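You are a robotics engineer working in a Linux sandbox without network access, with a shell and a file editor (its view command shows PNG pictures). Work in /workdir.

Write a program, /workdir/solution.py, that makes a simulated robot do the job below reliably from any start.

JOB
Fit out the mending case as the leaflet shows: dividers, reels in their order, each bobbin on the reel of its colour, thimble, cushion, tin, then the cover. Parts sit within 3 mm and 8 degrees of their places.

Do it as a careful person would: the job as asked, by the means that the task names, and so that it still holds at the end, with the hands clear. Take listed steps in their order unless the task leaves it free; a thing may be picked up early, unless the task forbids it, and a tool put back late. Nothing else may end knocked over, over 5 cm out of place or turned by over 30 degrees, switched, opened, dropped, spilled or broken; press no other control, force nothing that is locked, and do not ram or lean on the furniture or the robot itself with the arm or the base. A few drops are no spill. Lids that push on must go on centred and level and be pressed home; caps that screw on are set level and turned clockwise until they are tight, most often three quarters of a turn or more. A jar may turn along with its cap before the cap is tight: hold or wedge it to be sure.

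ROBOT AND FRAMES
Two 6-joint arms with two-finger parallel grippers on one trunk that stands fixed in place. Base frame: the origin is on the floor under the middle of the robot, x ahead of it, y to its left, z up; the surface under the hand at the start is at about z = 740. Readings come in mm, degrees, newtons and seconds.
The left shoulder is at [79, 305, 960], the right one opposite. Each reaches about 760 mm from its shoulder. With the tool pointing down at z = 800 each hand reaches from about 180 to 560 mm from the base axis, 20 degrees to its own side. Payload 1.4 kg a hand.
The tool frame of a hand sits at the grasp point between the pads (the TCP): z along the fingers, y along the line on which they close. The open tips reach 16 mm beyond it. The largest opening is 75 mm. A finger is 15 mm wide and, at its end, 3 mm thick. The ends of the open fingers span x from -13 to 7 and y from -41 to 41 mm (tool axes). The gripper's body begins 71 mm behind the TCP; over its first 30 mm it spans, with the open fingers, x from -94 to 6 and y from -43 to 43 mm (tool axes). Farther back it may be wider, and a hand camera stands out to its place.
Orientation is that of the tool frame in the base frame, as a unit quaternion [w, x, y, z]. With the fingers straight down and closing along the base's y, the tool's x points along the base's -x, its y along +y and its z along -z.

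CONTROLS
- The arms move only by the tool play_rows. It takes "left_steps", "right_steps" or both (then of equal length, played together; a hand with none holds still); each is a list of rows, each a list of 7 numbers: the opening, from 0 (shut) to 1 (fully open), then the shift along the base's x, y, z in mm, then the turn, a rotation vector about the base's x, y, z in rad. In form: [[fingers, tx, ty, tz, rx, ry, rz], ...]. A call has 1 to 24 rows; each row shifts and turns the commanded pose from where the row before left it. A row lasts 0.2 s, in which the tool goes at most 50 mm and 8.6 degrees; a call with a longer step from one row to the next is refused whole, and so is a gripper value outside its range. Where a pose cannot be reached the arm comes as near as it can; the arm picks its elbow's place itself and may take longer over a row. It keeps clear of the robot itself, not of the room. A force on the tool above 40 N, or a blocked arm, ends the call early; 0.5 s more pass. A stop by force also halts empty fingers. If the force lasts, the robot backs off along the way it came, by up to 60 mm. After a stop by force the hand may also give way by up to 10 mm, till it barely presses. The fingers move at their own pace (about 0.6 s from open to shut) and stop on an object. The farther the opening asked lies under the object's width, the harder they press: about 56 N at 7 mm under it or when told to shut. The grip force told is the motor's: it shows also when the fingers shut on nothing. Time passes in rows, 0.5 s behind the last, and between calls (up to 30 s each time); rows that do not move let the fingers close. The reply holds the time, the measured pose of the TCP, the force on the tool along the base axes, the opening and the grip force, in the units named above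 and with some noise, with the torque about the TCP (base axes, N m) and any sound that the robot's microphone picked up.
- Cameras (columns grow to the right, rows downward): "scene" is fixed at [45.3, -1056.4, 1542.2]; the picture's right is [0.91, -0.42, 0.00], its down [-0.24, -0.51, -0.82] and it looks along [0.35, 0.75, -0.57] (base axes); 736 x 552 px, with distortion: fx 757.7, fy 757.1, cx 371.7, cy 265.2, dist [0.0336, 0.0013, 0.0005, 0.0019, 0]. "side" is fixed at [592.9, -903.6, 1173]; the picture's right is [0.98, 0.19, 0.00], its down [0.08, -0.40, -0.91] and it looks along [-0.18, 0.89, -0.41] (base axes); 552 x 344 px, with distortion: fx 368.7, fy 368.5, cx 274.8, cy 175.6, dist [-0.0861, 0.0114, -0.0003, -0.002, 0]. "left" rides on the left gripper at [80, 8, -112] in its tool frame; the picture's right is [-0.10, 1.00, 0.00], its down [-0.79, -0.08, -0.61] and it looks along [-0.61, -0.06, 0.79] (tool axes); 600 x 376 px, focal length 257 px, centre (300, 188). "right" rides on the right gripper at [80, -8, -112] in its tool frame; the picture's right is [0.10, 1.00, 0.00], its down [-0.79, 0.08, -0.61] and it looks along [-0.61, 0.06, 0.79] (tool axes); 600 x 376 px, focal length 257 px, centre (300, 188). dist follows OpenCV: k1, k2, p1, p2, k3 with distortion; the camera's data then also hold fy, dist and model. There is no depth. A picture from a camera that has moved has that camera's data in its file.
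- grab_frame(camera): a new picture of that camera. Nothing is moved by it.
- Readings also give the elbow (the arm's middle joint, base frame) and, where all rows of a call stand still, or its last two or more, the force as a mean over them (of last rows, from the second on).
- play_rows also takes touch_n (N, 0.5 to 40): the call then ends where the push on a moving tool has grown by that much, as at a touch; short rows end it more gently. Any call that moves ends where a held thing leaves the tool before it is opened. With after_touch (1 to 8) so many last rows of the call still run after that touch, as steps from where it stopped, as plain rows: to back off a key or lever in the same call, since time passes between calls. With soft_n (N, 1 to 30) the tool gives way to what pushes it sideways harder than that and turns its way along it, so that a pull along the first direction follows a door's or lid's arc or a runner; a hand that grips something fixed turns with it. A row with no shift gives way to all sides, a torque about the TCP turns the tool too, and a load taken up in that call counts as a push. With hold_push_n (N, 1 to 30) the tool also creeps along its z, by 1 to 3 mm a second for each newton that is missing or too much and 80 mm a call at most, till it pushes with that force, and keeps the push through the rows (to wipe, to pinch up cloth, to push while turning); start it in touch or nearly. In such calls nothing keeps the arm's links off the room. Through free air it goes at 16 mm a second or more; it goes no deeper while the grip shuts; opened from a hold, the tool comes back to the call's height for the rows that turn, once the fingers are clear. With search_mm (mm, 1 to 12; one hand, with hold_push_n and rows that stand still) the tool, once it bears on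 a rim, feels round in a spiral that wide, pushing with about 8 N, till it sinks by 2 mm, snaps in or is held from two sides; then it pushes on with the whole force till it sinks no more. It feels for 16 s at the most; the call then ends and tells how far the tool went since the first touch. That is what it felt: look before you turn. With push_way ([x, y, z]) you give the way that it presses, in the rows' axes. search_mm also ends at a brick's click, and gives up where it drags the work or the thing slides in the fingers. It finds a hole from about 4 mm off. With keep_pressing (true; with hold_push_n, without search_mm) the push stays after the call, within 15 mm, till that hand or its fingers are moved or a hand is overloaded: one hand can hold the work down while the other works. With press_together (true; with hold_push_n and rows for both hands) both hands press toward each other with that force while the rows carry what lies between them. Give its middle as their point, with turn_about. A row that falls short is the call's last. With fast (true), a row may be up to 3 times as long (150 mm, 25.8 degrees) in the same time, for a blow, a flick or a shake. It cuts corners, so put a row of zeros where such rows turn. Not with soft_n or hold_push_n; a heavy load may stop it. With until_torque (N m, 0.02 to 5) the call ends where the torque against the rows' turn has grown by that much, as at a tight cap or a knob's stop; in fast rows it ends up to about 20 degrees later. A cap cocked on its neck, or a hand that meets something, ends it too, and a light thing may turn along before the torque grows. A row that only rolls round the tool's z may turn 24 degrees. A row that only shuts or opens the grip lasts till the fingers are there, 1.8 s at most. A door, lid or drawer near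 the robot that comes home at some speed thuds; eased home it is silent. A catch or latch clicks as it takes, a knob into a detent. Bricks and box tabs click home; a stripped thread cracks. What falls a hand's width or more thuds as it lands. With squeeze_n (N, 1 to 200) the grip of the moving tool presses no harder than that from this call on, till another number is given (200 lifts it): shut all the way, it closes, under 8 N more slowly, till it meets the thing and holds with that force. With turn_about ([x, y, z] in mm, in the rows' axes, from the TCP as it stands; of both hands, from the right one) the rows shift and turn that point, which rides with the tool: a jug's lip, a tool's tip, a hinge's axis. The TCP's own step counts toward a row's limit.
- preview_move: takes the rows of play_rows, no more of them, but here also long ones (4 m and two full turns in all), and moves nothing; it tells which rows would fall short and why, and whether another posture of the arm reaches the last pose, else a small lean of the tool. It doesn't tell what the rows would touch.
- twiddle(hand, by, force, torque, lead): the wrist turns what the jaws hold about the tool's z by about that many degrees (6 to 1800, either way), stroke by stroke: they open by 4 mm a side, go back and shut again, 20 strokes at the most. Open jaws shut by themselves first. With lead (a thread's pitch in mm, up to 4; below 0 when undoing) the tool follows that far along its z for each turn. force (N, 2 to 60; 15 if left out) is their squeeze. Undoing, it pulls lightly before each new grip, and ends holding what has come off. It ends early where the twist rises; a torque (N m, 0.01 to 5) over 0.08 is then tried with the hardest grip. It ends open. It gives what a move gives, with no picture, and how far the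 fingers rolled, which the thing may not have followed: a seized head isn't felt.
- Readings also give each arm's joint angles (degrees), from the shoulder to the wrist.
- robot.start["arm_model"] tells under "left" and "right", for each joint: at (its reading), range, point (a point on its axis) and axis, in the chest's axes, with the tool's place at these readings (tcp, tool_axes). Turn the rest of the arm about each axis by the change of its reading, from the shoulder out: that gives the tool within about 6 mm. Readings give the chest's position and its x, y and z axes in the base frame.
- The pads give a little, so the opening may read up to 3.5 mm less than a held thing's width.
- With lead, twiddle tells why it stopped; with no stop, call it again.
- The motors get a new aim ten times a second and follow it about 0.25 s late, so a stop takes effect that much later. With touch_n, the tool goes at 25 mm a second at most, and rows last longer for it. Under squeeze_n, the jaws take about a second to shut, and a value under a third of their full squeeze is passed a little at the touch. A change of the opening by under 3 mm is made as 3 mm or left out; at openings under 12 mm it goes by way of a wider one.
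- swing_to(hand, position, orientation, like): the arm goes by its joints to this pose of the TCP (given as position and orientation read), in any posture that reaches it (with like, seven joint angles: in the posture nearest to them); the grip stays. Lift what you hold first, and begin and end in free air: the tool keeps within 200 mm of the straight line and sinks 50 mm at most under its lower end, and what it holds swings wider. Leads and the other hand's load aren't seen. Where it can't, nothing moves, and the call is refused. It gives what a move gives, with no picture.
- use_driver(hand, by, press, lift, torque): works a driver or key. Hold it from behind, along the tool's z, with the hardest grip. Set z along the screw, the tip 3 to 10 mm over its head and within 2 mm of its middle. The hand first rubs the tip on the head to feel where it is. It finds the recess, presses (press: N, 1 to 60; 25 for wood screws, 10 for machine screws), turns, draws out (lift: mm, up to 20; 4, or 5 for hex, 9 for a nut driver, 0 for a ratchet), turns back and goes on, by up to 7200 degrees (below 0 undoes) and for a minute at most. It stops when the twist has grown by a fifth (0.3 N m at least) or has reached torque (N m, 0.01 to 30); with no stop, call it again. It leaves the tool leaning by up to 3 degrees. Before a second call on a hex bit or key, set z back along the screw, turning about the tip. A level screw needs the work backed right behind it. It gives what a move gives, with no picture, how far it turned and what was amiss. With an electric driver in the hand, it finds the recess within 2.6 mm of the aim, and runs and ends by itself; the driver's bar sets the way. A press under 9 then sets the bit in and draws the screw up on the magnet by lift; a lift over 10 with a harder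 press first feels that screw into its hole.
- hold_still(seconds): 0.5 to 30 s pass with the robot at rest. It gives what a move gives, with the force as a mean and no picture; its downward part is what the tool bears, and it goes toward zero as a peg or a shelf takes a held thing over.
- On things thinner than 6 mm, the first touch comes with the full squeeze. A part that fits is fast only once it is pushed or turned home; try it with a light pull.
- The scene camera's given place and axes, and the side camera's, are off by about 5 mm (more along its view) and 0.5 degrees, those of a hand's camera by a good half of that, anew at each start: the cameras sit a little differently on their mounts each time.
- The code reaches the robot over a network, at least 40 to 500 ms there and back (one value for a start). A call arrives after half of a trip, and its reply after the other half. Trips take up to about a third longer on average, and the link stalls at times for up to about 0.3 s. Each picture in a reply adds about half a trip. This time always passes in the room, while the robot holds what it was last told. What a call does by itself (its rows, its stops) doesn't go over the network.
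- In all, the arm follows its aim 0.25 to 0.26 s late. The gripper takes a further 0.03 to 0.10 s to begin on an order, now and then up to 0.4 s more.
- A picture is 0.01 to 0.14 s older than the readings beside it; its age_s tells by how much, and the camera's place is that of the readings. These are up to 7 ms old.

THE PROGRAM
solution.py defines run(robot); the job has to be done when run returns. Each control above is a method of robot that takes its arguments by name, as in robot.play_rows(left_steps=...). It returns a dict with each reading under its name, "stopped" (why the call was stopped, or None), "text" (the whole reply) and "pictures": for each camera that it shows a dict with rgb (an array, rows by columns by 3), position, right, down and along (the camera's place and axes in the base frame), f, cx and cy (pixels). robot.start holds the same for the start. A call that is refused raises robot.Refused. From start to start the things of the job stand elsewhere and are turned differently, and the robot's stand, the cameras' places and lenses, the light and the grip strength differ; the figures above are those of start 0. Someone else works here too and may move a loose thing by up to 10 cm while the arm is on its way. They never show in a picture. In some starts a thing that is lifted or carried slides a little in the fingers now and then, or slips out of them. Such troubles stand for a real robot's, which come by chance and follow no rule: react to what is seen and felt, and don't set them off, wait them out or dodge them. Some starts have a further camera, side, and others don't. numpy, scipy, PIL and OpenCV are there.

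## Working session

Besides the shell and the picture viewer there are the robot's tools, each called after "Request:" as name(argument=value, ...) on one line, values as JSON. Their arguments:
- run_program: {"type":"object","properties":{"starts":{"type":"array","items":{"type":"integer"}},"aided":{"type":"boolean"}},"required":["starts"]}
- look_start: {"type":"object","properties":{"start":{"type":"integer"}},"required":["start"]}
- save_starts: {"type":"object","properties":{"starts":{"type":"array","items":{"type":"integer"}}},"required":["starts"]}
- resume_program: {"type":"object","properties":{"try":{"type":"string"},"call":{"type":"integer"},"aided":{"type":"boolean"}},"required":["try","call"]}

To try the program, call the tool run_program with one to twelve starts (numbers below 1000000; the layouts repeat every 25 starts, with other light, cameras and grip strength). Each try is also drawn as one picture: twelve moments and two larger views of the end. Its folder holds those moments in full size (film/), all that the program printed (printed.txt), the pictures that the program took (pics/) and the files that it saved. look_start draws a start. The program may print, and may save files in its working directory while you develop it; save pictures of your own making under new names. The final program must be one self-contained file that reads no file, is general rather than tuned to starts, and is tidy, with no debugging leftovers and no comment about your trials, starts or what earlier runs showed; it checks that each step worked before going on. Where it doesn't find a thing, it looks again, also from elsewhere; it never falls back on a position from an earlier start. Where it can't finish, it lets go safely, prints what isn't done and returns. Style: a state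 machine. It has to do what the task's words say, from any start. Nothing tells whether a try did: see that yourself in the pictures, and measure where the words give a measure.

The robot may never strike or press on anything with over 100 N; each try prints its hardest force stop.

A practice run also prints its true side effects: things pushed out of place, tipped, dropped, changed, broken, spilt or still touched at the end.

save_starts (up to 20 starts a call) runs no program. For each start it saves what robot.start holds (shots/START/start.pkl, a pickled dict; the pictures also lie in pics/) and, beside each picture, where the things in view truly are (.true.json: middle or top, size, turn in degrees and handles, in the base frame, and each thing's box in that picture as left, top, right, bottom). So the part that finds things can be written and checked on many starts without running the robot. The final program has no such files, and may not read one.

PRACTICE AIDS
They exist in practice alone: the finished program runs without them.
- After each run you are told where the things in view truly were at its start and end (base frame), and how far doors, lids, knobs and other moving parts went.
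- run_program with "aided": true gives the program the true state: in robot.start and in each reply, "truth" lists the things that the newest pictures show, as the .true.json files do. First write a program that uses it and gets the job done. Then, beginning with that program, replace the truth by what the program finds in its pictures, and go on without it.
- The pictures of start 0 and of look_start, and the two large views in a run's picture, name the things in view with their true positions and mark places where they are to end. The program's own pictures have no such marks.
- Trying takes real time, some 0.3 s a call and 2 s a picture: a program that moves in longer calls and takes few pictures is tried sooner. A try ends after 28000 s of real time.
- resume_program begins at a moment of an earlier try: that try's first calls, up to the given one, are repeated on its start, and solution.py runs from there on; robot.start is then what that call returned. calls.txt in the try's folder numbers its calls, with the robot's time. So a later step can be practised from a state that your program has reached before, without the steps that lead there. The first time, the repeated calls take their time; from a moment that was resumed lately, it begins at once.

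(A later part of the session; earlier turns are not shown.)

View /workdir/v/a.png

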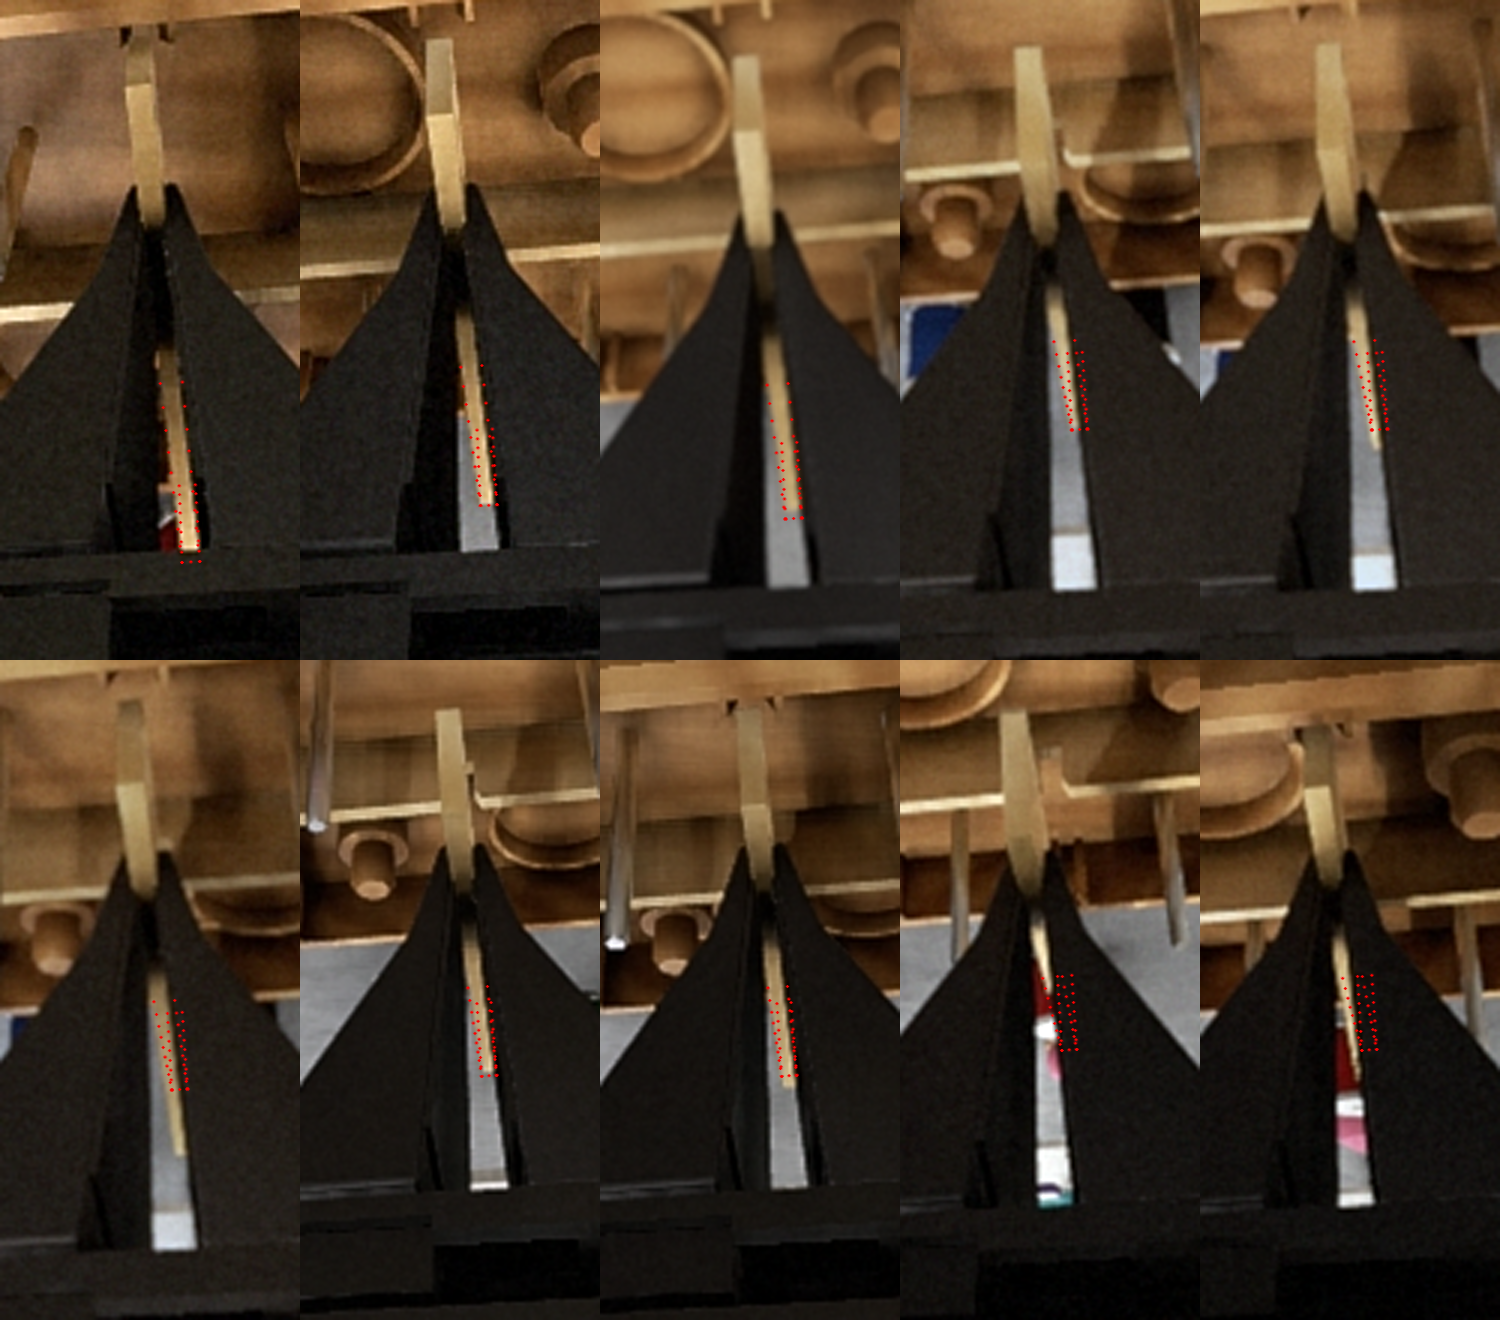

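```bash
cd /workdir/runs; cat > /workdir/dev/lg.sh <<'EOF'
#!/bin/bash
# lg.sh run start from to [grep -v pattern]
awk -v a=$3 -v b=$4 '$1>=a && $1<=b' /workdir/runs/0$1_start$2/log.txt | grep -v -E "${5:-zzz}" | sed -E 's/ +/ /g; s/\[ /[/g; s/-0\. /0 /g; s/ 0\. / 0 /g; s/ cpu=.*//' | cut -c1-118
EOF
chmod +x /workdir/dev/lg.sh; L=/workdir/dev/lg.sh; $L 20 3 555 585 'fit case'; echo ...; $L 20 3 745 830; echo; $L 20 0 1240 1268 | tail -12
```

```text
555 fit thimble 3 0.88 19 [0. -0.1 0 0 0 0. ]
555 sight 1.0 [-0.8 0.5 0.2 -0.7 -0.7 39.1] F [-2.6 0.4 -0.4] w 16.7
558 fit thimble 3 0.91 20 [0. 0 0. 0 0 -0.]
558 sight 0.7 [-0.4 0 0.1 0.6 0.1 20. ] F [0.1 0.5 1. ] w 16.7
562 fit thimble 3 0.41 9 [0. 0 0 -0.4 -0.1 -0.1]
562 sight 0.4 [0. 0 0. -0.4 0.1 4. ] F [-0.8 0.8 7.9] w 16.7
562 lower False [0. 0 0. -0.4 0.1 4. ] F [-0.8 0.8 7.9]
565 fit thimble 3 0.31 7 [0 0 0 0 0.1 0 ]
565 sight 0.9 [0 0.1 0 -0.9 -0.1 19.2] F [0.5 -0.1 -1.3] w 16.7
568 fit thimble 3 0.46 10 [0 0 0 0 0.2 0 ]
568 sight 1.4 [0. -0.2 0 1.4 0.1 20.1] F [-1.4 -0.1 0.8] w 16.7
572 fit thimble 3 0.28 6 [0 0 0 -0.1 0.1 0 ]
572 sight 0.2 [0 0 0 -0.2 -0.1 18.8] F [0.5 0.8 0.5] w 16.7
576 fit thimble 3 0.40 9 [0 0 0 0 0 0.]
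576 sight 0.6 [0.2 0 0 -0.5 0.3 3.8] F [-1.6 0.8 7.3] w 16.7
576 lower False [0.2 0 0 -0.5 0.3 3.8] F [-1.6 0.8 7.3]
579 fit thimble 3 0.25 5 [0 0 0 0.2 0 0.1]
579 sight 1.8 [0.1 0.1 -0.1 -1.8 0.2 18.3] F [0.4 -0.5 -0.5] w 16.7
582 fit thimble 3 0.42 9 [0 0 0 0 0.1 0 ]
582 sight 0.6 [0.2 -0.2 -0.1 -0.3 0.5 19.6] F [-1.7 0.3 0.4] w 16.7
...
745 fit case 3 0.81 318 [-0.4 -0.1 0 -0.3 0.1 -1. ]
745 fit tin 3 0.88 98 [0 0.2 0 -0.3 0 0.2]
745 sight 0.6 [0.1 0.2 0.3 0.4 -0.4 11.9] F [-0.1 0.9 0.4] w 33.1
748 fit case 3 0.76 294 [-0.4 -0.2 0 -0.2 -0.2 -1.3]
748 fit tin 3 0.83 73 [0 0 0 0.1 0 -0.1]
748 sight 0.5 [0.1 0.2 0.3 0.3 -0.4 -0.3] F [0.2 -1.1 1.9] w 33.1
748 lower True [0.1 0.2 0.3 0.3 -0.4 -0.3] F [0.2 -1.1 1.9]
752 STATE CHECK t=918
754 fit case 3 0.89 453 [-0.4 -0.2 0.1 0.7 1. -0.4]
754 fit tin 3 0.82 91 [0.5 0.1 0 0.2 -0.5 -0.2]
754 PRINT in place: tin
754 STATE PLAN t=919
754 STATE PICK cover left tilt 70 cost 43 from [775. 441.] yaw 8 to [480. -80.] yaw 0 seat False t=919
758 fit cover 5 0.44 42 [0 0 -0.9 0 -0.8 0.3]
758 fit cover 5 0.46 43 [0 0 -1. -0.1 -0.8 0.3]
761 fit cover 5 0.44 64 [0. -0.1 0.3 0.5 2.6 0.7]
761 fit cover 5 0.44 64 [0. -0.1 0.2 0.4 2.6 0.7]
761 PRINT PICK: the cover is not where it was
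761 STATE RECOVER t=930
762 STATE PLAN t=931
762 STATE SEARCH t=931
768 found cover [775. 447. 740.] 10.0
768 STATE PLAN t=938
768 STATE PICK cover left tilt 70 cost 43 from [775. 447.] yaw 10 to [480. -80.] yaw 0 seat False t=938
772 fit cover 5 0.43 40 [0. 0 -0.1 1. -2. 0.2]
772 fit cover 5 0.42 40 [0. 0 -0.1 1. -2. 0.3]
775 fit cover 5 0.68 105 [0. -0.2 -1.1 10.3 -3.5 1. ]
777 hold cover [0. -0.7 -0.1 0 -0.4 0.2] F [3.3 1.4 -0.3] w 25.1
781 fit cover 5 0.36 25 [0.1 -0.2 1.8 0.3 0.2 0.8]
781 STATE SET_DOWN t=955
781 PRINT SET_DOWN: the left hand has no free way
781 STATE RECOVER t=955
782 STATE PLAN t=980
782 STATE PICK cover left tilt 71 cost 45 from [759. 440.] yaw 9 to [0. 0.] yaw 0 seat True t=980
782 STATE SEAT t=980
785 fit case 3 0.96 64 [0.1 -0.1 -0.9 2.7 0.8 -0.1]
785 fit cover 5 0.33 23 [0.2 -0.2 2. 0.3 0.3 0.5]
785 sight 10.3 [-0.9 1.5 0.9 -8.8 -0.8 63.7] F [-0.8 -0.7 -2. ] w 25.1
791 fit case 3 0.89 117 [0 -0.1 0.6 0.3 -1.8 0.7]
791 fit cover 5 0.16 5 [0. 0.2 0.4 -0.3 0.1 -0.3]
791 sight 3.8 [0.3 0.3 -0.7 -0.6 2. 27.2] F [-0.7 0.2 -3.4] w 25.1
795 fit case 3 0.92 95 [-0.2 -0.1 0 0.2 -0.5 0.1]
795 fit cover 5 0.13 5 [0. -0.1 1.6 0.1 0.1 0.2]
795 sight 0.8 [0.1 -0.1 -0.1 0.4 0.5 30. ] F [-3.3 -0.2 -1.7] w 25.1
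796 lower False [-0.3 -2.3 0.1 7.5 1.3 19.7] F [0.4 0.6 3.5]
799 fit case 3 0.93 83 [0 -0.1 0.1 -0.9 0.4 0.5]
799 fit cover 5 0.02 1 [0. 0 0.1 0 0 0. ]
799 sight 10.4 [-0.4 -2.4 0.1 9.9 2.6 31.7] F [2.4 0.7 -4. ] w 25.1
804 fit case 3 0.93 94 [0 -0.2 0.2 -1.8 0.7 0.2]
804 fit cover 5 0.03 1 [0 0 -0.4 0 0 0 ]
804 sight 3.2 [-0.1 0 -0.3 2.3 -1.1 30. ] F [-0.4 -1.5 -2.4] w 25.1
807 fit case 3 0.92 99 [-0.1 0 0.1 0 0 0.4]
807 fit cover 5 0.03 1 [0 0 0 0.1 0 0 ]
807 sight 0.5 [0.2 -0.2 -0.1 0.3 0.2 28.7] F [1.2 0 -3.1] w 25.1
811 fit case 3 0.82 143 [0. -0.1 0.1 2.2 -0.7 -1.5]
811 fit cover 5 0.00 0 [0. 0 0 0. 0 0.]
811 sight 3.6 [0.1 -1.6 -0.2 3.1 0.5 0.3] F [0.5 -1.1 0.8] w 25.1
811 lower True [0.1 -1.6 -0.2 3.1 0.5 0.3] F [0.5 -1.1 0.8]
815 STATE CHECK t=1029
817 fit case 3 0.00 0 [0. 0 0. 0 0. 0.]
817 fit case 5 0.00 0 [0. 0 0. 0 0. 0.]
817 PRINT CHECK: the case is not where it was
817 STATE RECOVER t=1030
817 STATE PLAN t=1030
817 STATE SEARCH t=1030
823 found case [501.6 150.8 739.4] -87.6
823 STATE PLAN t=1039
823 STATE FINISH t=1039
825 PRINT the case is fitted out

1256 fit thimble 3 0.46 9 [0. 0 0 0.2 0.1 0.1]
1256 STATE SEAT t=1206
1259 fit case 3 0.66 179 [-0.4 0 0 1. 1.7 -0.5]
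1259 fit thimble 3 0.11 2 [0. 0 0. -0.3 0 -0.2]
1259 sight 1.2 [-0.4 -0.4 -0.3 1.2 0.1 39.9] F [0. 0.2 0.5] w 17.1
1263 fit case 3 0.56 176 [-0.4 0 0 -0.7 0.3 0 ]
1263 fit thimble 3 0.12 2 [0. 0 0 -0.2 -0.1 -0.1]
1263 sight 0.9 [-0.2 0 -0.2 -0.1 0.9 17.2] F [-2.3 -2.2 0.6] w 17.1
1267 fit case 3 0.54 181 [-0.3 -0.1 0 0.4 0.2 0.1]
1267 fit case 5 0.54 182 [-0.3 -0.2 0 0.3 0.2 0.1]
1267 PRINT SEAT: the case is not where it was
1267 STATE RECOVER t=1216
```

```bash
L=/workdir/dev/lg.sh; $L 20 5 152 170; echo; $L 20 5 186 225; echo;  $L 20 5 530 545; echo; $L 20 8 885 900; $L 20 8 988 1002; for s in 0 1 2 3 4 5 6 7 8 9; do echo -n "$s: "; grep -E "found|SEARCH" /workdir/runs/020_start$s/log.txt | awk '$1<260{print $1,$3,$4}' | awk '{c[$1]=c[$1]" "$2} END{for(k in c) printf "%s:%s | ",k,(length(c[k])>40?"many":c[k]); print ""}'; done
```

```text
153 fit black reel 3 0.76 70 [0 0 0 1.3 0 0.3]
153 STATE PLAN t=178
153 STATE PICK blue bobbin left tilt 15 cost 1 from [396. 95.] yaw -30 to [360. 180.] yaw -15 seat False t=178
157 fit blue bobbin 3 0.96 59 [0 0 0 -3. 2.2 0 ]
160 fit blue bobbin 3 0.00 0 [0 0 0 0.1 0 0. ]
160 fit blue bobbin 5 0.00 0 [0 0 0. 0.1 0 0. ]
160 PRINT PICK: the blue bobbin is not where it was
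160 STATE RECOVER t=188
161 STATE PLAN t=190
161 STATE SEARCH t=190
167 found blue bobbin [346.7 142.3 740. ] -0.0
167 STATE PLAN t=196
167 STATE PICK black bobbin right tilt 20 cost 6 from [532. -14.] yaw 30 to [500. -140.] yaw 15 seat False t=196

192 fit black bobbin 3 0.91 53 [0 0 0. -1.1 -0.6 -0.2]
192 STATE PLAN t=227
192 STATE PULL_CASE left [-82. -67. 34.] tilt 45 [572. 168.] by [0. 0 45. -112. -128. 0.] t=227
197 fit case 3 0.78 89 [-0.2 -0.3 0.5 -0.3 -0.8 -1.7]
200 fit case 3 0.62 93 [-0.3 -0.4 -0.1 1.2 1.5 -1.5]
203 hold case [0.2 0 -0.3 1.2 0.9 0.3] F [-1.5 -0.2 1.8] w 5.4
206 fit case 3 0.52 62 [-0.1 -0.5 0.2 1. 1.1 -1.3]
206 fit case 5 0.53 64 [-0.1 -0.5 0.2 1.1 1.1 -1.2]
206 PRINT PULL_CASE: the case is not where it was
206 STATE RECOVER t=246
208 STATE PLAN t=250
208 STATE SEARCH t=250
214 found case [540.8 135.3 740.5] -162.4
214 STATE PLAN t=256
214 STATE PULL_CASE right [95. 67. 35.] tilt 30 [541. 135.] by [0. 0 45. -81. -95. 0.] t=256
219 fit case 3 0.79 251 [-0.1 -0.4 0.5 2.2 1.2 1.4]
222 fit case 3 0.67 194 [-0.4 -0.4 0.2 0 1. 0.7]
224 hold case [0.1 -0.1 -0.3 0.7 2.2 0.6] F [0.4 1.9 1.3] w 5.6

531 fit case 3 0.90 256 [-0.2 -0.2 -0.1 0.5 0.8 0.6]
531 fit black reel 3 0.84 64 [0.1 -1.3 0 0.3 -0.4 0.6]
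531 PRINT in place: black reel
531 STATE PLAN t=609
531 STATE PICK red bobbin left tilt 50 cost 44 from [644. 30.] yaw -60 to [560. 220.] yaw -15 seat False t=609
535 fit red bobbin 3 0.95 64 [0 0 0 -1.9 -1.4 -0.6]
538 fit red bobbin 3 0.97 57 [0 0 0 -2.6 1.6 -0.7]
538 fit red bobbin 5 0.96 56 [0 0 0 -2.6 1.6 -0.7]
538 PRINT PICK: the red bobbin is not where it was
538 STATE RECOVER t=616
539 STATE PLAN t=618
539 STATE SEARCH t=618
545 found red bobbin [644.8 31.8 739.9] -0.0
545 STATE PLAN t=624
545 STATE PICK red bobbin left tilt 50 cost 35 from [645. 32.] yaw -60 to [560. 220.] yaw -15 seat False t=624

885 fit case 3 0.85 599 [0 0.2 -0.2 -0.3 -0.1 0.7]
885 fit green bobbin 3 0.80 27 [-0.1 -0.9 0 -0.9 0.2 -0.1]
885 PRINT in place: green bobbin
885 STATE PLAN t=1218
885 STATE PICK black bobbin right tilt 45 cost 16 from [654. -44.] yaw 15 to [400. -120.] yaw 30 seat False t=1218
890 fit black bobbin 3 0.92 61 [0 0 0 0 -0.6 -0.4]
893 fit black bobbin 3 0.96 56 [0. 0 0. -1.7 0 -0.8]
893 fit black bobbin 5 0.97 57 [0. 0 0. -1.7 0 -0.8]
893 PRINT PICK: the black bobbin is not where it was
893 STATE RECOVER t=1233
894 STATE PLAN t=1235
894 STATE SEARCH t=1235
900 found black bobbin [653.5 -43.9 739.9] -0.0
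900 STATE PLAN t=1243
900 STATE PICK black bobbin right tilt 45 cost 16 from [653. -44.] yaw 15 to [400. -120.] yaw 30 seat False t=1243
991 fit cushion 3 0.66 54 [0 0 0 -0.1 0.9 -0.1]
994 fit cushion 3 0.36 34 [0. 0 0 -0.8 1.4 -0.3]
994 fit cushion 5 0.37 34 [0. 0 0 -0.8 1.4 -0.4]
994 PRINT PICK: the cushion is not where it was
994 STATE RECOVER t=1375
995 STATE PLAN t=1378
995 STATE SEARCH t=1378
1001 found cushion [733.8 -192.5 740.3] -0.0
1001 STATE PLAN t=1386
1001 STATE PICK cushion right tilt 53 cost 20 from [734. -193.] yaw 15 to [580. -240.] yaw 0 seat False t=1386
0: 54: SEARCH | 109:many | 
1: 48: SEARCH | 103:many | 
2: 48: SEARCH | 103:many | 159: cushion | 215: tin | 
3: 48: SEARCH | 103:many | 
4: 48: SEARCH | 103:many | 159: cover | 
5: 48: SEARCH | 103:many | 161: SEARCH | 167: blue | 208: SEARCH | 214: case | 
6: 48: SEARCH | 103:many | 251: SEARCH | 
7: 48: SEARCH | 103:many | 
8: 48: SEARCH | 103:many | 
9: 48: SEARCH | 103:many | 
```

```bash
cd /workdir; wc -l dev/src/*
```

```text
   13 dev/src/00_head.py
  159 dev/src/10_geometry.py
  233 dev/src/20_vision.py
   72 dev/src/30_models.py
   40 dev/src/35_hand.py
  114 dev/src/40_kinematics.py
   83 dev/src/45_search.py
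  310 dev/src/47_things.py
  184 dev/src/50_arm.py
  212 dev/src/60_bench.py
  324 dev/src/70_job.py
 1744 total
```

```bash
cd /workdir/dev/src; cat 00_head* 10_geometry* 20_vision*
```

```text
"""Fit out the mending case as its leaflet shows."""
import collections
import copy
import enum
import functools
import itertools

import cv2
import numpy as np
from numpy.linalg import inv, norm
from scipy.optimize import least_squares
from scipy.spatial import ConvexHull
from scipy.spatial.transform import Rotation
# ---------------------------------------------------------------- geometry

EX, EY, EZ = np.eye(3)
TABLE = 740.0


def turn(axis, degrees):
    """The rotation about a unit axis, or a stack of them."""
    angle, cross = np.radians(degrees)[..., None, None], np.cross(np.eye(3), axis)
    return np.eye(3) + np.sin(angle) * cross + (1 - np.cos(angle)) * cross @ cross


def pose(position=(0, 0, 0), rotation=np.eye(3)):
    """A 4 x 4 pose, or a stack of them."""
    shape = np.broadcast_shapes(np.shape(position)[:-1], rotation.shape[:-2])
    matrix = np.zeros((*shape, 4, 4))
    matrix[..., :3, :3], matrix[..., :3, 3], matrix[..., 3, 3] = rotation, position, 1
    return matrix


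def standing(x, y, yaw=0.0, z=TABLE):
    return pose((x, y, z), turn(EZ, yaw))


def pointing_down(position, yaw, tilt=0.0):
    """A tool pose whose fingers point down, tilted toward the yaw; the camera lies behind."""
    return pose(position, turn(EZ, yaw) @ turn(EY, 180 - np.asarray(tilt)))


def shifted(frame, offset):
    return pose(frame[..., :3, 3] + offset, frame[..., :3, :3])


def bearing(vectors):
    return np.degrees(np.arctan2(vectors[..., 1], vectors[..., 0]))


def yaw_of(frame):
    return bearing(frame[..., :3, 0])


def lean_of(frame):
    return np.degrees(np.arccos(np.clip(frame[2, 2], -1, 1)))


def tilt_of(tools):
    """How far the fingers are tilted away from the camera's side."""
    return np.degrees(np.arcsin(-tools[..., 2, 0]))


def levelled(frame):
    return standing(*frame[:2, 3], yaw_of(frame))


def wrap(degrees, period=360):
    return (degrees + period / 2) % period - period / 2


def apply(frame, points):
    return np.asarray(points, float) @ frame[:3, :3].T + frame[:3, 3]


def from_twist(twist):
    """The pose for a turn (rotation vector, degrees) and a shift (mm)."""
    return pose(twist[..., 3:], Rotation.from_rotvec(twist[..., :3], degrees=True).as_matrix())


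def to_twist(frame):
    angles = Rotation.from_matrix(frame[..., :3, :3]).as_rotvec(degrees=True)
    return np.concatenate([angles, frame[..., :3, 3]], -1)


def difference(start, end):
    """The turn and the shift from one pose to another, in the base's axes."""
    rotation = end[..., :3, :3] @ np.swapaxes(start[..., :3, :3], -1, -2)
    return to_twist(pose(end[..., :3, 3] - start[..., :3, 3], rotation))


def twists_into(frame):
    """The matrix that takes small turns and shifts into the frame's own axes."""
    back, lever = frame[:3, :3].T, np.radians(np.cross(np.eye(3), frame[:3, 3])).T
    return np.block([[back, np.zeros((3, 3))], [back @ lever, back]])


def straight(start, end, count):
    """Evenly spaced poses after the start, up to the end."""
    steps = from_twist(np.outer(np.arange(1, count + 1) / count, difference(start, end)))
    return pose(start[:3, 3] + steps[:, :3, 3], steps[:, :3, :3] @ start[:3, :3])


def unit(vectors):
    return vectors / np.maximum(norm(vectors, axis=-1, keepdims=True), 1e-9)


def ring_directions(count):
    angles = np.arange(count) * 2 * np.pi / count
    return np.stack([np.cos(angles), np.sin(angles), np.zeros(count)], 1)


class Solid:
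    """A convex body, as its corners and the planes of its faces."""

    def __init__(self, corners, planes=None):
        self.corners = np.asarray(corners, float)
        if planes is None:
            planes = np.unique(ConvexHull(self.corners).equations.round(5), axis=0)
        self.planes = planes

    @classmethod
    def box(cls, x, y, z):
        return cls(list(itertools.product(x, y, z)))

    @classmethod
    def round(cls, radius, z, centre=(0, 0)):
        rim = radius * ring_directions(16) + (*centre, 0)
        return cls(np.concatenate([rim + height * EZ for height in z]))

    def at(self, frame):
        return Solid(apply(frame, self.corners), self.planes @ inv(frame))

    def distance(self, points):
        return (self.planes[:, :3] @ points.T + self.planes[:, 3:]).max(0)

    def hides(self, points, eye, margin=0.0):
        """Which of the points it hides from the eye, when it is grown by the margin."""
        height = points @ self.planes[:, :3].T + self.planes[:, 3] - margin
        slope = unit(eye - points) @ self.planes[:, :3].T
        crossing = -height / np.where(np.abs(slope) < 1e-9, 1e-9, slope)
        enter = np.where(slope < 0, crossing, 0).max(1)
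        leave = np.where(slope >= 0, crossing, np.inf).min(1)
        return np.minimum(leave, norm(eye - points, axis=1)) > np.maximum(enter, 0) + 0.3

    def surface(self, spacing):
        """Points spread over its faces."""
        points = []
        for a, b, c in self.corners[ConvexHull(self.corners).simplices]:
            count = int(max(norm(b - a), norm(c - a), norm(c - b)) / spacing) + 1
            points += [a + ((b - a) * i + (c - a) * j) / count
                       for i in range(count + 1) for j in range(count + 1 - i)]
        points = np.concatenate([self.corners, points])
        _, first = np.unique(np.floor(points / spacing), axis=0, return_index=True)
        return points[np.union1d(first, np.arange(len(self.corners)))]


def placed(solids, frame):
    return [solid.at(frame) for solid in solids]


def clearance(frames, points, solids, enough=30.0):
    """For each of the frames, how near the points that it carries come to the solids."""
    frames = np.reshape(frames, (-1, 4, 4))
    least = np.full(len(frames), enough)
    cloud = np.einsum("nij,pj->npi", frames[:, :3, :3], points, optimize=True) + frames[:, None, :3, 3]
    low, high = cloud.min(1) - enough, cloud.max(1) + enough
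    for solid in solids:
        near = ((low < solid.corners.max(0)) & (high > solid.corners.min(0))).all(1)
        for k in np.flatnonzero(near):
            least[k] = min(least[k], solid.distance(cloud[k]).min())
    return least
# ---------------------------------------------------------------- pictures and edge fitting

# Mixes of red, green and blue, in units of the table's grey, that rise across an edge.
BRIGHT = np.array([0.4, 0.5, 0.1])
WOODY = np.array([0.9, 0.1, -0.9])
LIT_WOOD = np.array([0.9, 0.25, -0.65])
CRIMSON = np.array([0.6, -1.0, 0.2])
YELLOW = np.array([0.5, 0.4, -0.9])
PINK = np.array([0.9, -1.1, 0.3])
ANY_CHANGE = np.zeros(3)

# Colours, as ranges of warmth, greenness and brightness.
COLOURS = {
    "red": ((0.9, 9), (-9, -0.38), (-9, 9)),
    "blue": ((-9, -0.6), (-9, 9), (-9, 9)),
    "green": ((-0.5, 0.45), (0.38, 9), (-9, 9)),
    "black": ((-0.4, 0.55), (-0.2, 0.2), (-9, -0.9)),
    "pink": ((0.1, 0.75), (-0.7, -0.2), (-9, 9)),
    "yellow": ((0.45, 9), (0.13, 9), (-9, 9)),
    "wood": ((0.3, 1.7), (-0.15, 0.3), (-2, 9)),
    "white": ((-0.2, 0.25), (-0.1, 0.1), (0.22, 9)),
    "shiny": ((-0.2, 0.3), (-0.1, 0.1), (0.1, 9)),
    "steel": ((-0.15, 0.3), (-0.1, 0.1), (-1.3, -0.2)),
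}


def shades(colours):
    """Warmth, greenness and brightness, each as a logarithm that is 0 on the table."""
    red, green, blue = np.moveaxis(np.log(np.maximum(colours, 0.06)), -1, 0)
    return red - blue, green - (red + blue) / 2, (red + green + blue) / 3


class Picture:
    """A hand camera's picture, scaled so that the table is grey 1, with the camera's pose."""

    def __init__(self, data, camera, grey, hand, joints=None):
        self.rgb = (data["rgb"] / grey).astype(np.float32)
        self.smooth = cv2.GaussianBlur(self.rgb, (0, 0), 0.6)
        self.camera, self.eye, self.to_camera = camera, camera[:3, 3], inv(camera)
        self.focal, self.centre = data["f"], np.array([data["cx"], data["cy"]]) - 0.5
        self.size = np.array(self.rgb.shape[1::-1])
        self.hand, self.joints = hand, joints
        self.softness, self.faint = 0.5, 0.06

    def colours(self):
        values = np.dstack(shades(self.smooth))
        around = np.clip(100 * values[::4, ::4, 2] + 40, 0, 85).astype(np.uint8)
        values[..., 2] -= cv2.resize(cv2.medianBlur(around, 25), self.size) / 100 - 0.4
        return {name: cv2.inRange(values, *np.array(ranges, float).T) > 0
                for name, ranges in COLOURS.items()}

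    def greyish(self):
        warmth, greenness, brightness = shades(cv2.GaussianBlur(self.rgb, (0, 0), 1.2))
        grey = (np.abs(warmth) < 0.3) & (np.abs(greenness) < 0.2) & (np.abs(brightness) < 0.7)
        return cv2.erode(grey.astype(np.uint8), np.ones((3, 3), np.uint8)) > 0

    def tint(self, blur):
        """How much greener than the table its greyish parts are, which shows clear plastic."""
        red, green, _ = cv2.split(cv2.GaussianBlur(self.rgb * self.greyish[..., None], (0, 0), blur))
        return np.log((green + 1e-3) / (red + 1e-3))

    def tinted(self):
        """The same picture with its tint for brightness, in which edges are soft and faint."""
        other = copy.copy(self)
        other.smooth, other.softness, other.faint = cv2.merge([self.tint(2.2)] * 3), 1.6, 0.002
        return other

    def project(self, points):
        local = apply(self.to_camera, points)
        return local[..., :2] / np.maximum(local[..., 2:], 1.0) * self.focal + self.centre

    def on_plane(self, pixels, z):
        flat = (np.asarray(pixels, float) - self.centre) / self.focal
        rays = np.concatenate([flat, np.ones_like(flat[..., :1])], -1) @ self.camera[:3, :3].T
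        return self.eye + rays * (z - self.eye[2]) / np.minimum(rays[..., 2:], -1e-3)

    def shows(self, points, others=(), margin=1.5):
        """Which points lie inside the picture and behind neither the hand nor the others."""
        pixels = self.project(points)
        shown = ((pixels > 2) & (pixels < self.size - 3)).all(1)
        for solid in [*self.hand, *others]:
            if shown.any():
                shown[shown] = ~solid.hides(points[shown], self.eye, margin)
        return shown

    def sample(self, pixels, image=None):
        pixels = pixels.astype(np.float32)
        return cv2.remap(self.smooth if image is None else image, pixels[..., 0], pixels[..., 1],
                         cv2.INTER_CUBIC, borderMode=cv2.BORDER_REPLICATE)

    def pick(self, image, points):
        """The image's values at the points; its border stands for all that lies outside."""
        pixels = np.clip(self.project(points) + 0.5, 0, self.size - 1).astype(np.int32)
        return image[pixels[..., 1], pixels[..., 0]]

    def open_view(self, others):
        """The pixels that neither the hand nor the others take up."""
        return np.pad(~self.mask([*self.hand, *others], 2)[1:-1, 1:-1], 1)

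    def mask(self, solids, grow=0):
        mask = np.zeros(self.size[::-1], np.uint8)
        for solid in solids:
            if apply(self.to_camera, solid.corners)[:, 2].min() > 5:
                outline = cv2.convexHull(self.project(solid.corners).round().astype(np.int32))
                cv2.fillConvexPoly(mask, outline, 1)
        return cv2.dilate(mask, np.ones((2 * grow + 1,) * 2, np.uint8)) > 0


def edge_samples(points, along, inward, colour, faces):
    """Rows of: point, step to the next, way into its own face, colour mix, two normals to be faced."""
    fields = np.broadcast_arrays(points, along, inward, colour, faces[0], faces[-1])
    return np.stack(fields, 1).astype(float)


def line(start, end, inward, colour, faces=(EZ,), step=4.0):
    start, end = np.array(start, float), np.array(end, float)
    count = max(1, round(norm(end - start) / step))
    points = start + np.outer((np.arange(count) + 0.5) / count, end - start)
    return edge_samples(points, (end - start) / count, inward, colour, faces)


def circle(centre, radius, inward, colour, faces=((0, 1),), count=36):
    """A level circle; inward and the normals are given as (outward, upward) pairs."""
    out = ring_directions(count)
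    inward, *faces = [a * out + b * EZ for a, b in (inward, *faces)]
    along = np.cross(EZ, out) * 2 * np.pi * radius / count
    return edge_samples(centre + radius * out, along, inward, colour, faces)


def rectangle(x, y, z, inward, colour, faces=((0, 1),), step=4.0):
    """A level rectangle; inward and the normals are given as (outward, upward) pairs."""
    corners = [(x[0], y[0], z), (x[1], y[0], z), (x[1], y[1], z), (x[0], y[1], z)]
    sides = []
    for k, out in enumerate((-EY, EX, EY, -EX)):
        way, *normals = [a * out + b * EZ for a, b in (inward, *faces)]
        sides.append(line(corners[k], corners[(k + 1) % 4], way, colour, normals, step))
    return np.concatenate(sides)


class Model:
    """A rigid thing: its edges, the solids that hide some of them, and its round flanks."""

    def __init__(self, edges, solids=(), flanks=()):
        self.edges, self.solids, self.flanks = np.concatenate(edges), list(solids), flanks

    def joined(self, other, frame):
        """This model with another one standing at the frame."""
        edges = other.edges.copy()
        edges[:, [0, 1, 2, 4, 5]] = edges[:, [0, 1, 2, 4, 5]] @ frame[:3, :3].T
        edges[:, 0] += frame[:3, 3]
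        return Model([self.edges, edges], self.solids + placed(other.solids, frame), self.flanks)

    def edges_seen_from(self, eye):
        edges = [self.edges]
        for (r0, z0), (r1, z1), colour in self.flanks:
            spread = np.degrees(np.arccos(min(1.0, r0 / max(norm(eye[:2]), 1e-6))))
            for side in (-1, 1):
                out = turn(EZ, side * spread) @ unit(eye * (1, 1, 0))
                edges.append(line(r0 * out + z0 * EZ, r1 * out + z1 * EZ, -out, colour,
                                  (unit(eye),), 2.0))
        edges = np.concatenate(edges)
        facing = (edges[:, 4:] * unit(eye - edges[:, 0])[:, None]).sum(2)
        edges = edges[(facing > 0.02).all(1)]
        for solid in self.solids:
            edges = edges[~solid.hides(edges[:, 0], eye)]
        return edges


def find_edges(picture, edges, frame, reach):
    """Search up to reach pixels across each edge sample: place, normal, strength, worth."""
    pixels, along, inward = (picture.project(apply(frame, edges[:, 0] + 0.1 * way))
                             for way in (0, edges[:, 1], edges[:, 2]))
    length, along = 10 * norm(along - pixels, axis=1), unit(along - pixels)
    normal = along[:, ::-1] * (-1, 1)
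    normal *= np.where(((inward - pixels) * normal).sum(1) < 0, -1, 1)[:, None]
    step = 0.25 if reach < 5 else 0.5
    across = np.arange(-reach - 1, reach + 1.01, step)
    smear = np.clip(length, 1.5, 6 * picture.softness ** 2)[:, None] * along
    profile = np.mean([picture.sample((pixels + k * smear)[:, None]
                                      + across[:, None] * normal[:, None])
                       for k in np.linspace(-1, 1, round(6 * picture.softness))], 0)
    span = round(1 / step)
    change, across = profile[:, span:] - profile[:, :-span], across[span // 2:-span // 2]
    rise = np.where(edges[:, 3].any(1)[:, None], (change * edges[:, None, 3]).sum(2),
                    norm(change, axis=2) / np.sqrt(3))
    low, mid, high = rise[:, :-2], rise[:, 1:-1], rise[:, 2:]
    merit = np.where((mid >= low) & (mid > high), np.maximum(mid, 0), 0)
    best = (np.arange(len(edges)), np.argmax(merit * np.exp(-(across[1:-1] / reach) ** 2), 1))
    bend = np.minimum(low[best] - 2 * mid[best] + high[best], -1e-9)
    offset = across[1:-1][best[1]] + step * np.clip((low[best] - high[best]) / bend / 2, -1, 1)
    return pixels + offset[:, None] * normal, normal, merit[best], np.minimum(1, length / 2.5)


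class Fit:
    """A model's pose, fitted to the edges in a picture.

    spread is how far the guess may be off (degrees, mm) at the pivot, a frame in the model's own;
    support is the share of the edge samples in view that were found, and count their number.
    """

    def __init__(self, picture, model, guess, spread, reaches, others=(), pivot=np.eye(4)):
        self.pose, self.support, self.count = guess, 0.0, 0.0
        self.information = np.zeros((6, 6))
        prior = twists_into(pivot).T / np.square(spread) @ twists_into(pivot)
        for reach in reaches:
            edges = model.edges_seen_from(apply(inv(self.pose), picture.eye))
            edges = edges[picture.shows(apply(self.pose, edges[:, 0]), others)]
            if not len(edges):
                self.support = self.count = 0.0
                return
            pixels, normal, strength, worth = find_edges(picture, edges, self.pose, reach)
            trust = worth * np.clip(strength / picture.faint - 0.5, 0, 2.5) / 2.5
            for scale in np.maximum(picture.softness, reach * np.array([0.5, 0.3, 0.2, 0.15])):
                error, slope = self.errors(picture, edges[:, 0], pixels, normal)
                weight = trust / (1 + (error / scale) ** 2) ** 2 / max(1.0, 2 * scale) ** 2
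                self.information = (slope.T * weight) @ slope
                pull = slope.T @ (weight * error) + prior @ to_twist(inv(guess) @ self.pose)
                self.pose = self.pose @ from_twist(-np.linalg.solve(self.information + prior, pull))
            found = (np.abs(error) < 1.4 * picture.softness) & (strength > picture.faint)
            self.count = worth[found].sum()
            self.support = self.count / worth.sum()

    def errors(self, picture, points, pixels, normal):
        """How far the points lie off their edges, and how that changes with the pose."""
        to_camera = picture.to_camera @ self.pose
        local = apply(to_camera, points)
        flat = local[:, :2] / local[:, 2:]
        error = ((flat * picture.focal + picture.centre - pixels) * normal).sum(1)
        push = np.c_[normal, -(flat * normal).sum(1)] * picture.focal / local[:, 2:]
        push = push @ to_camera[:3, :3]
        return error, np.c_[np.radians(np.cross(points, push)), push]
```

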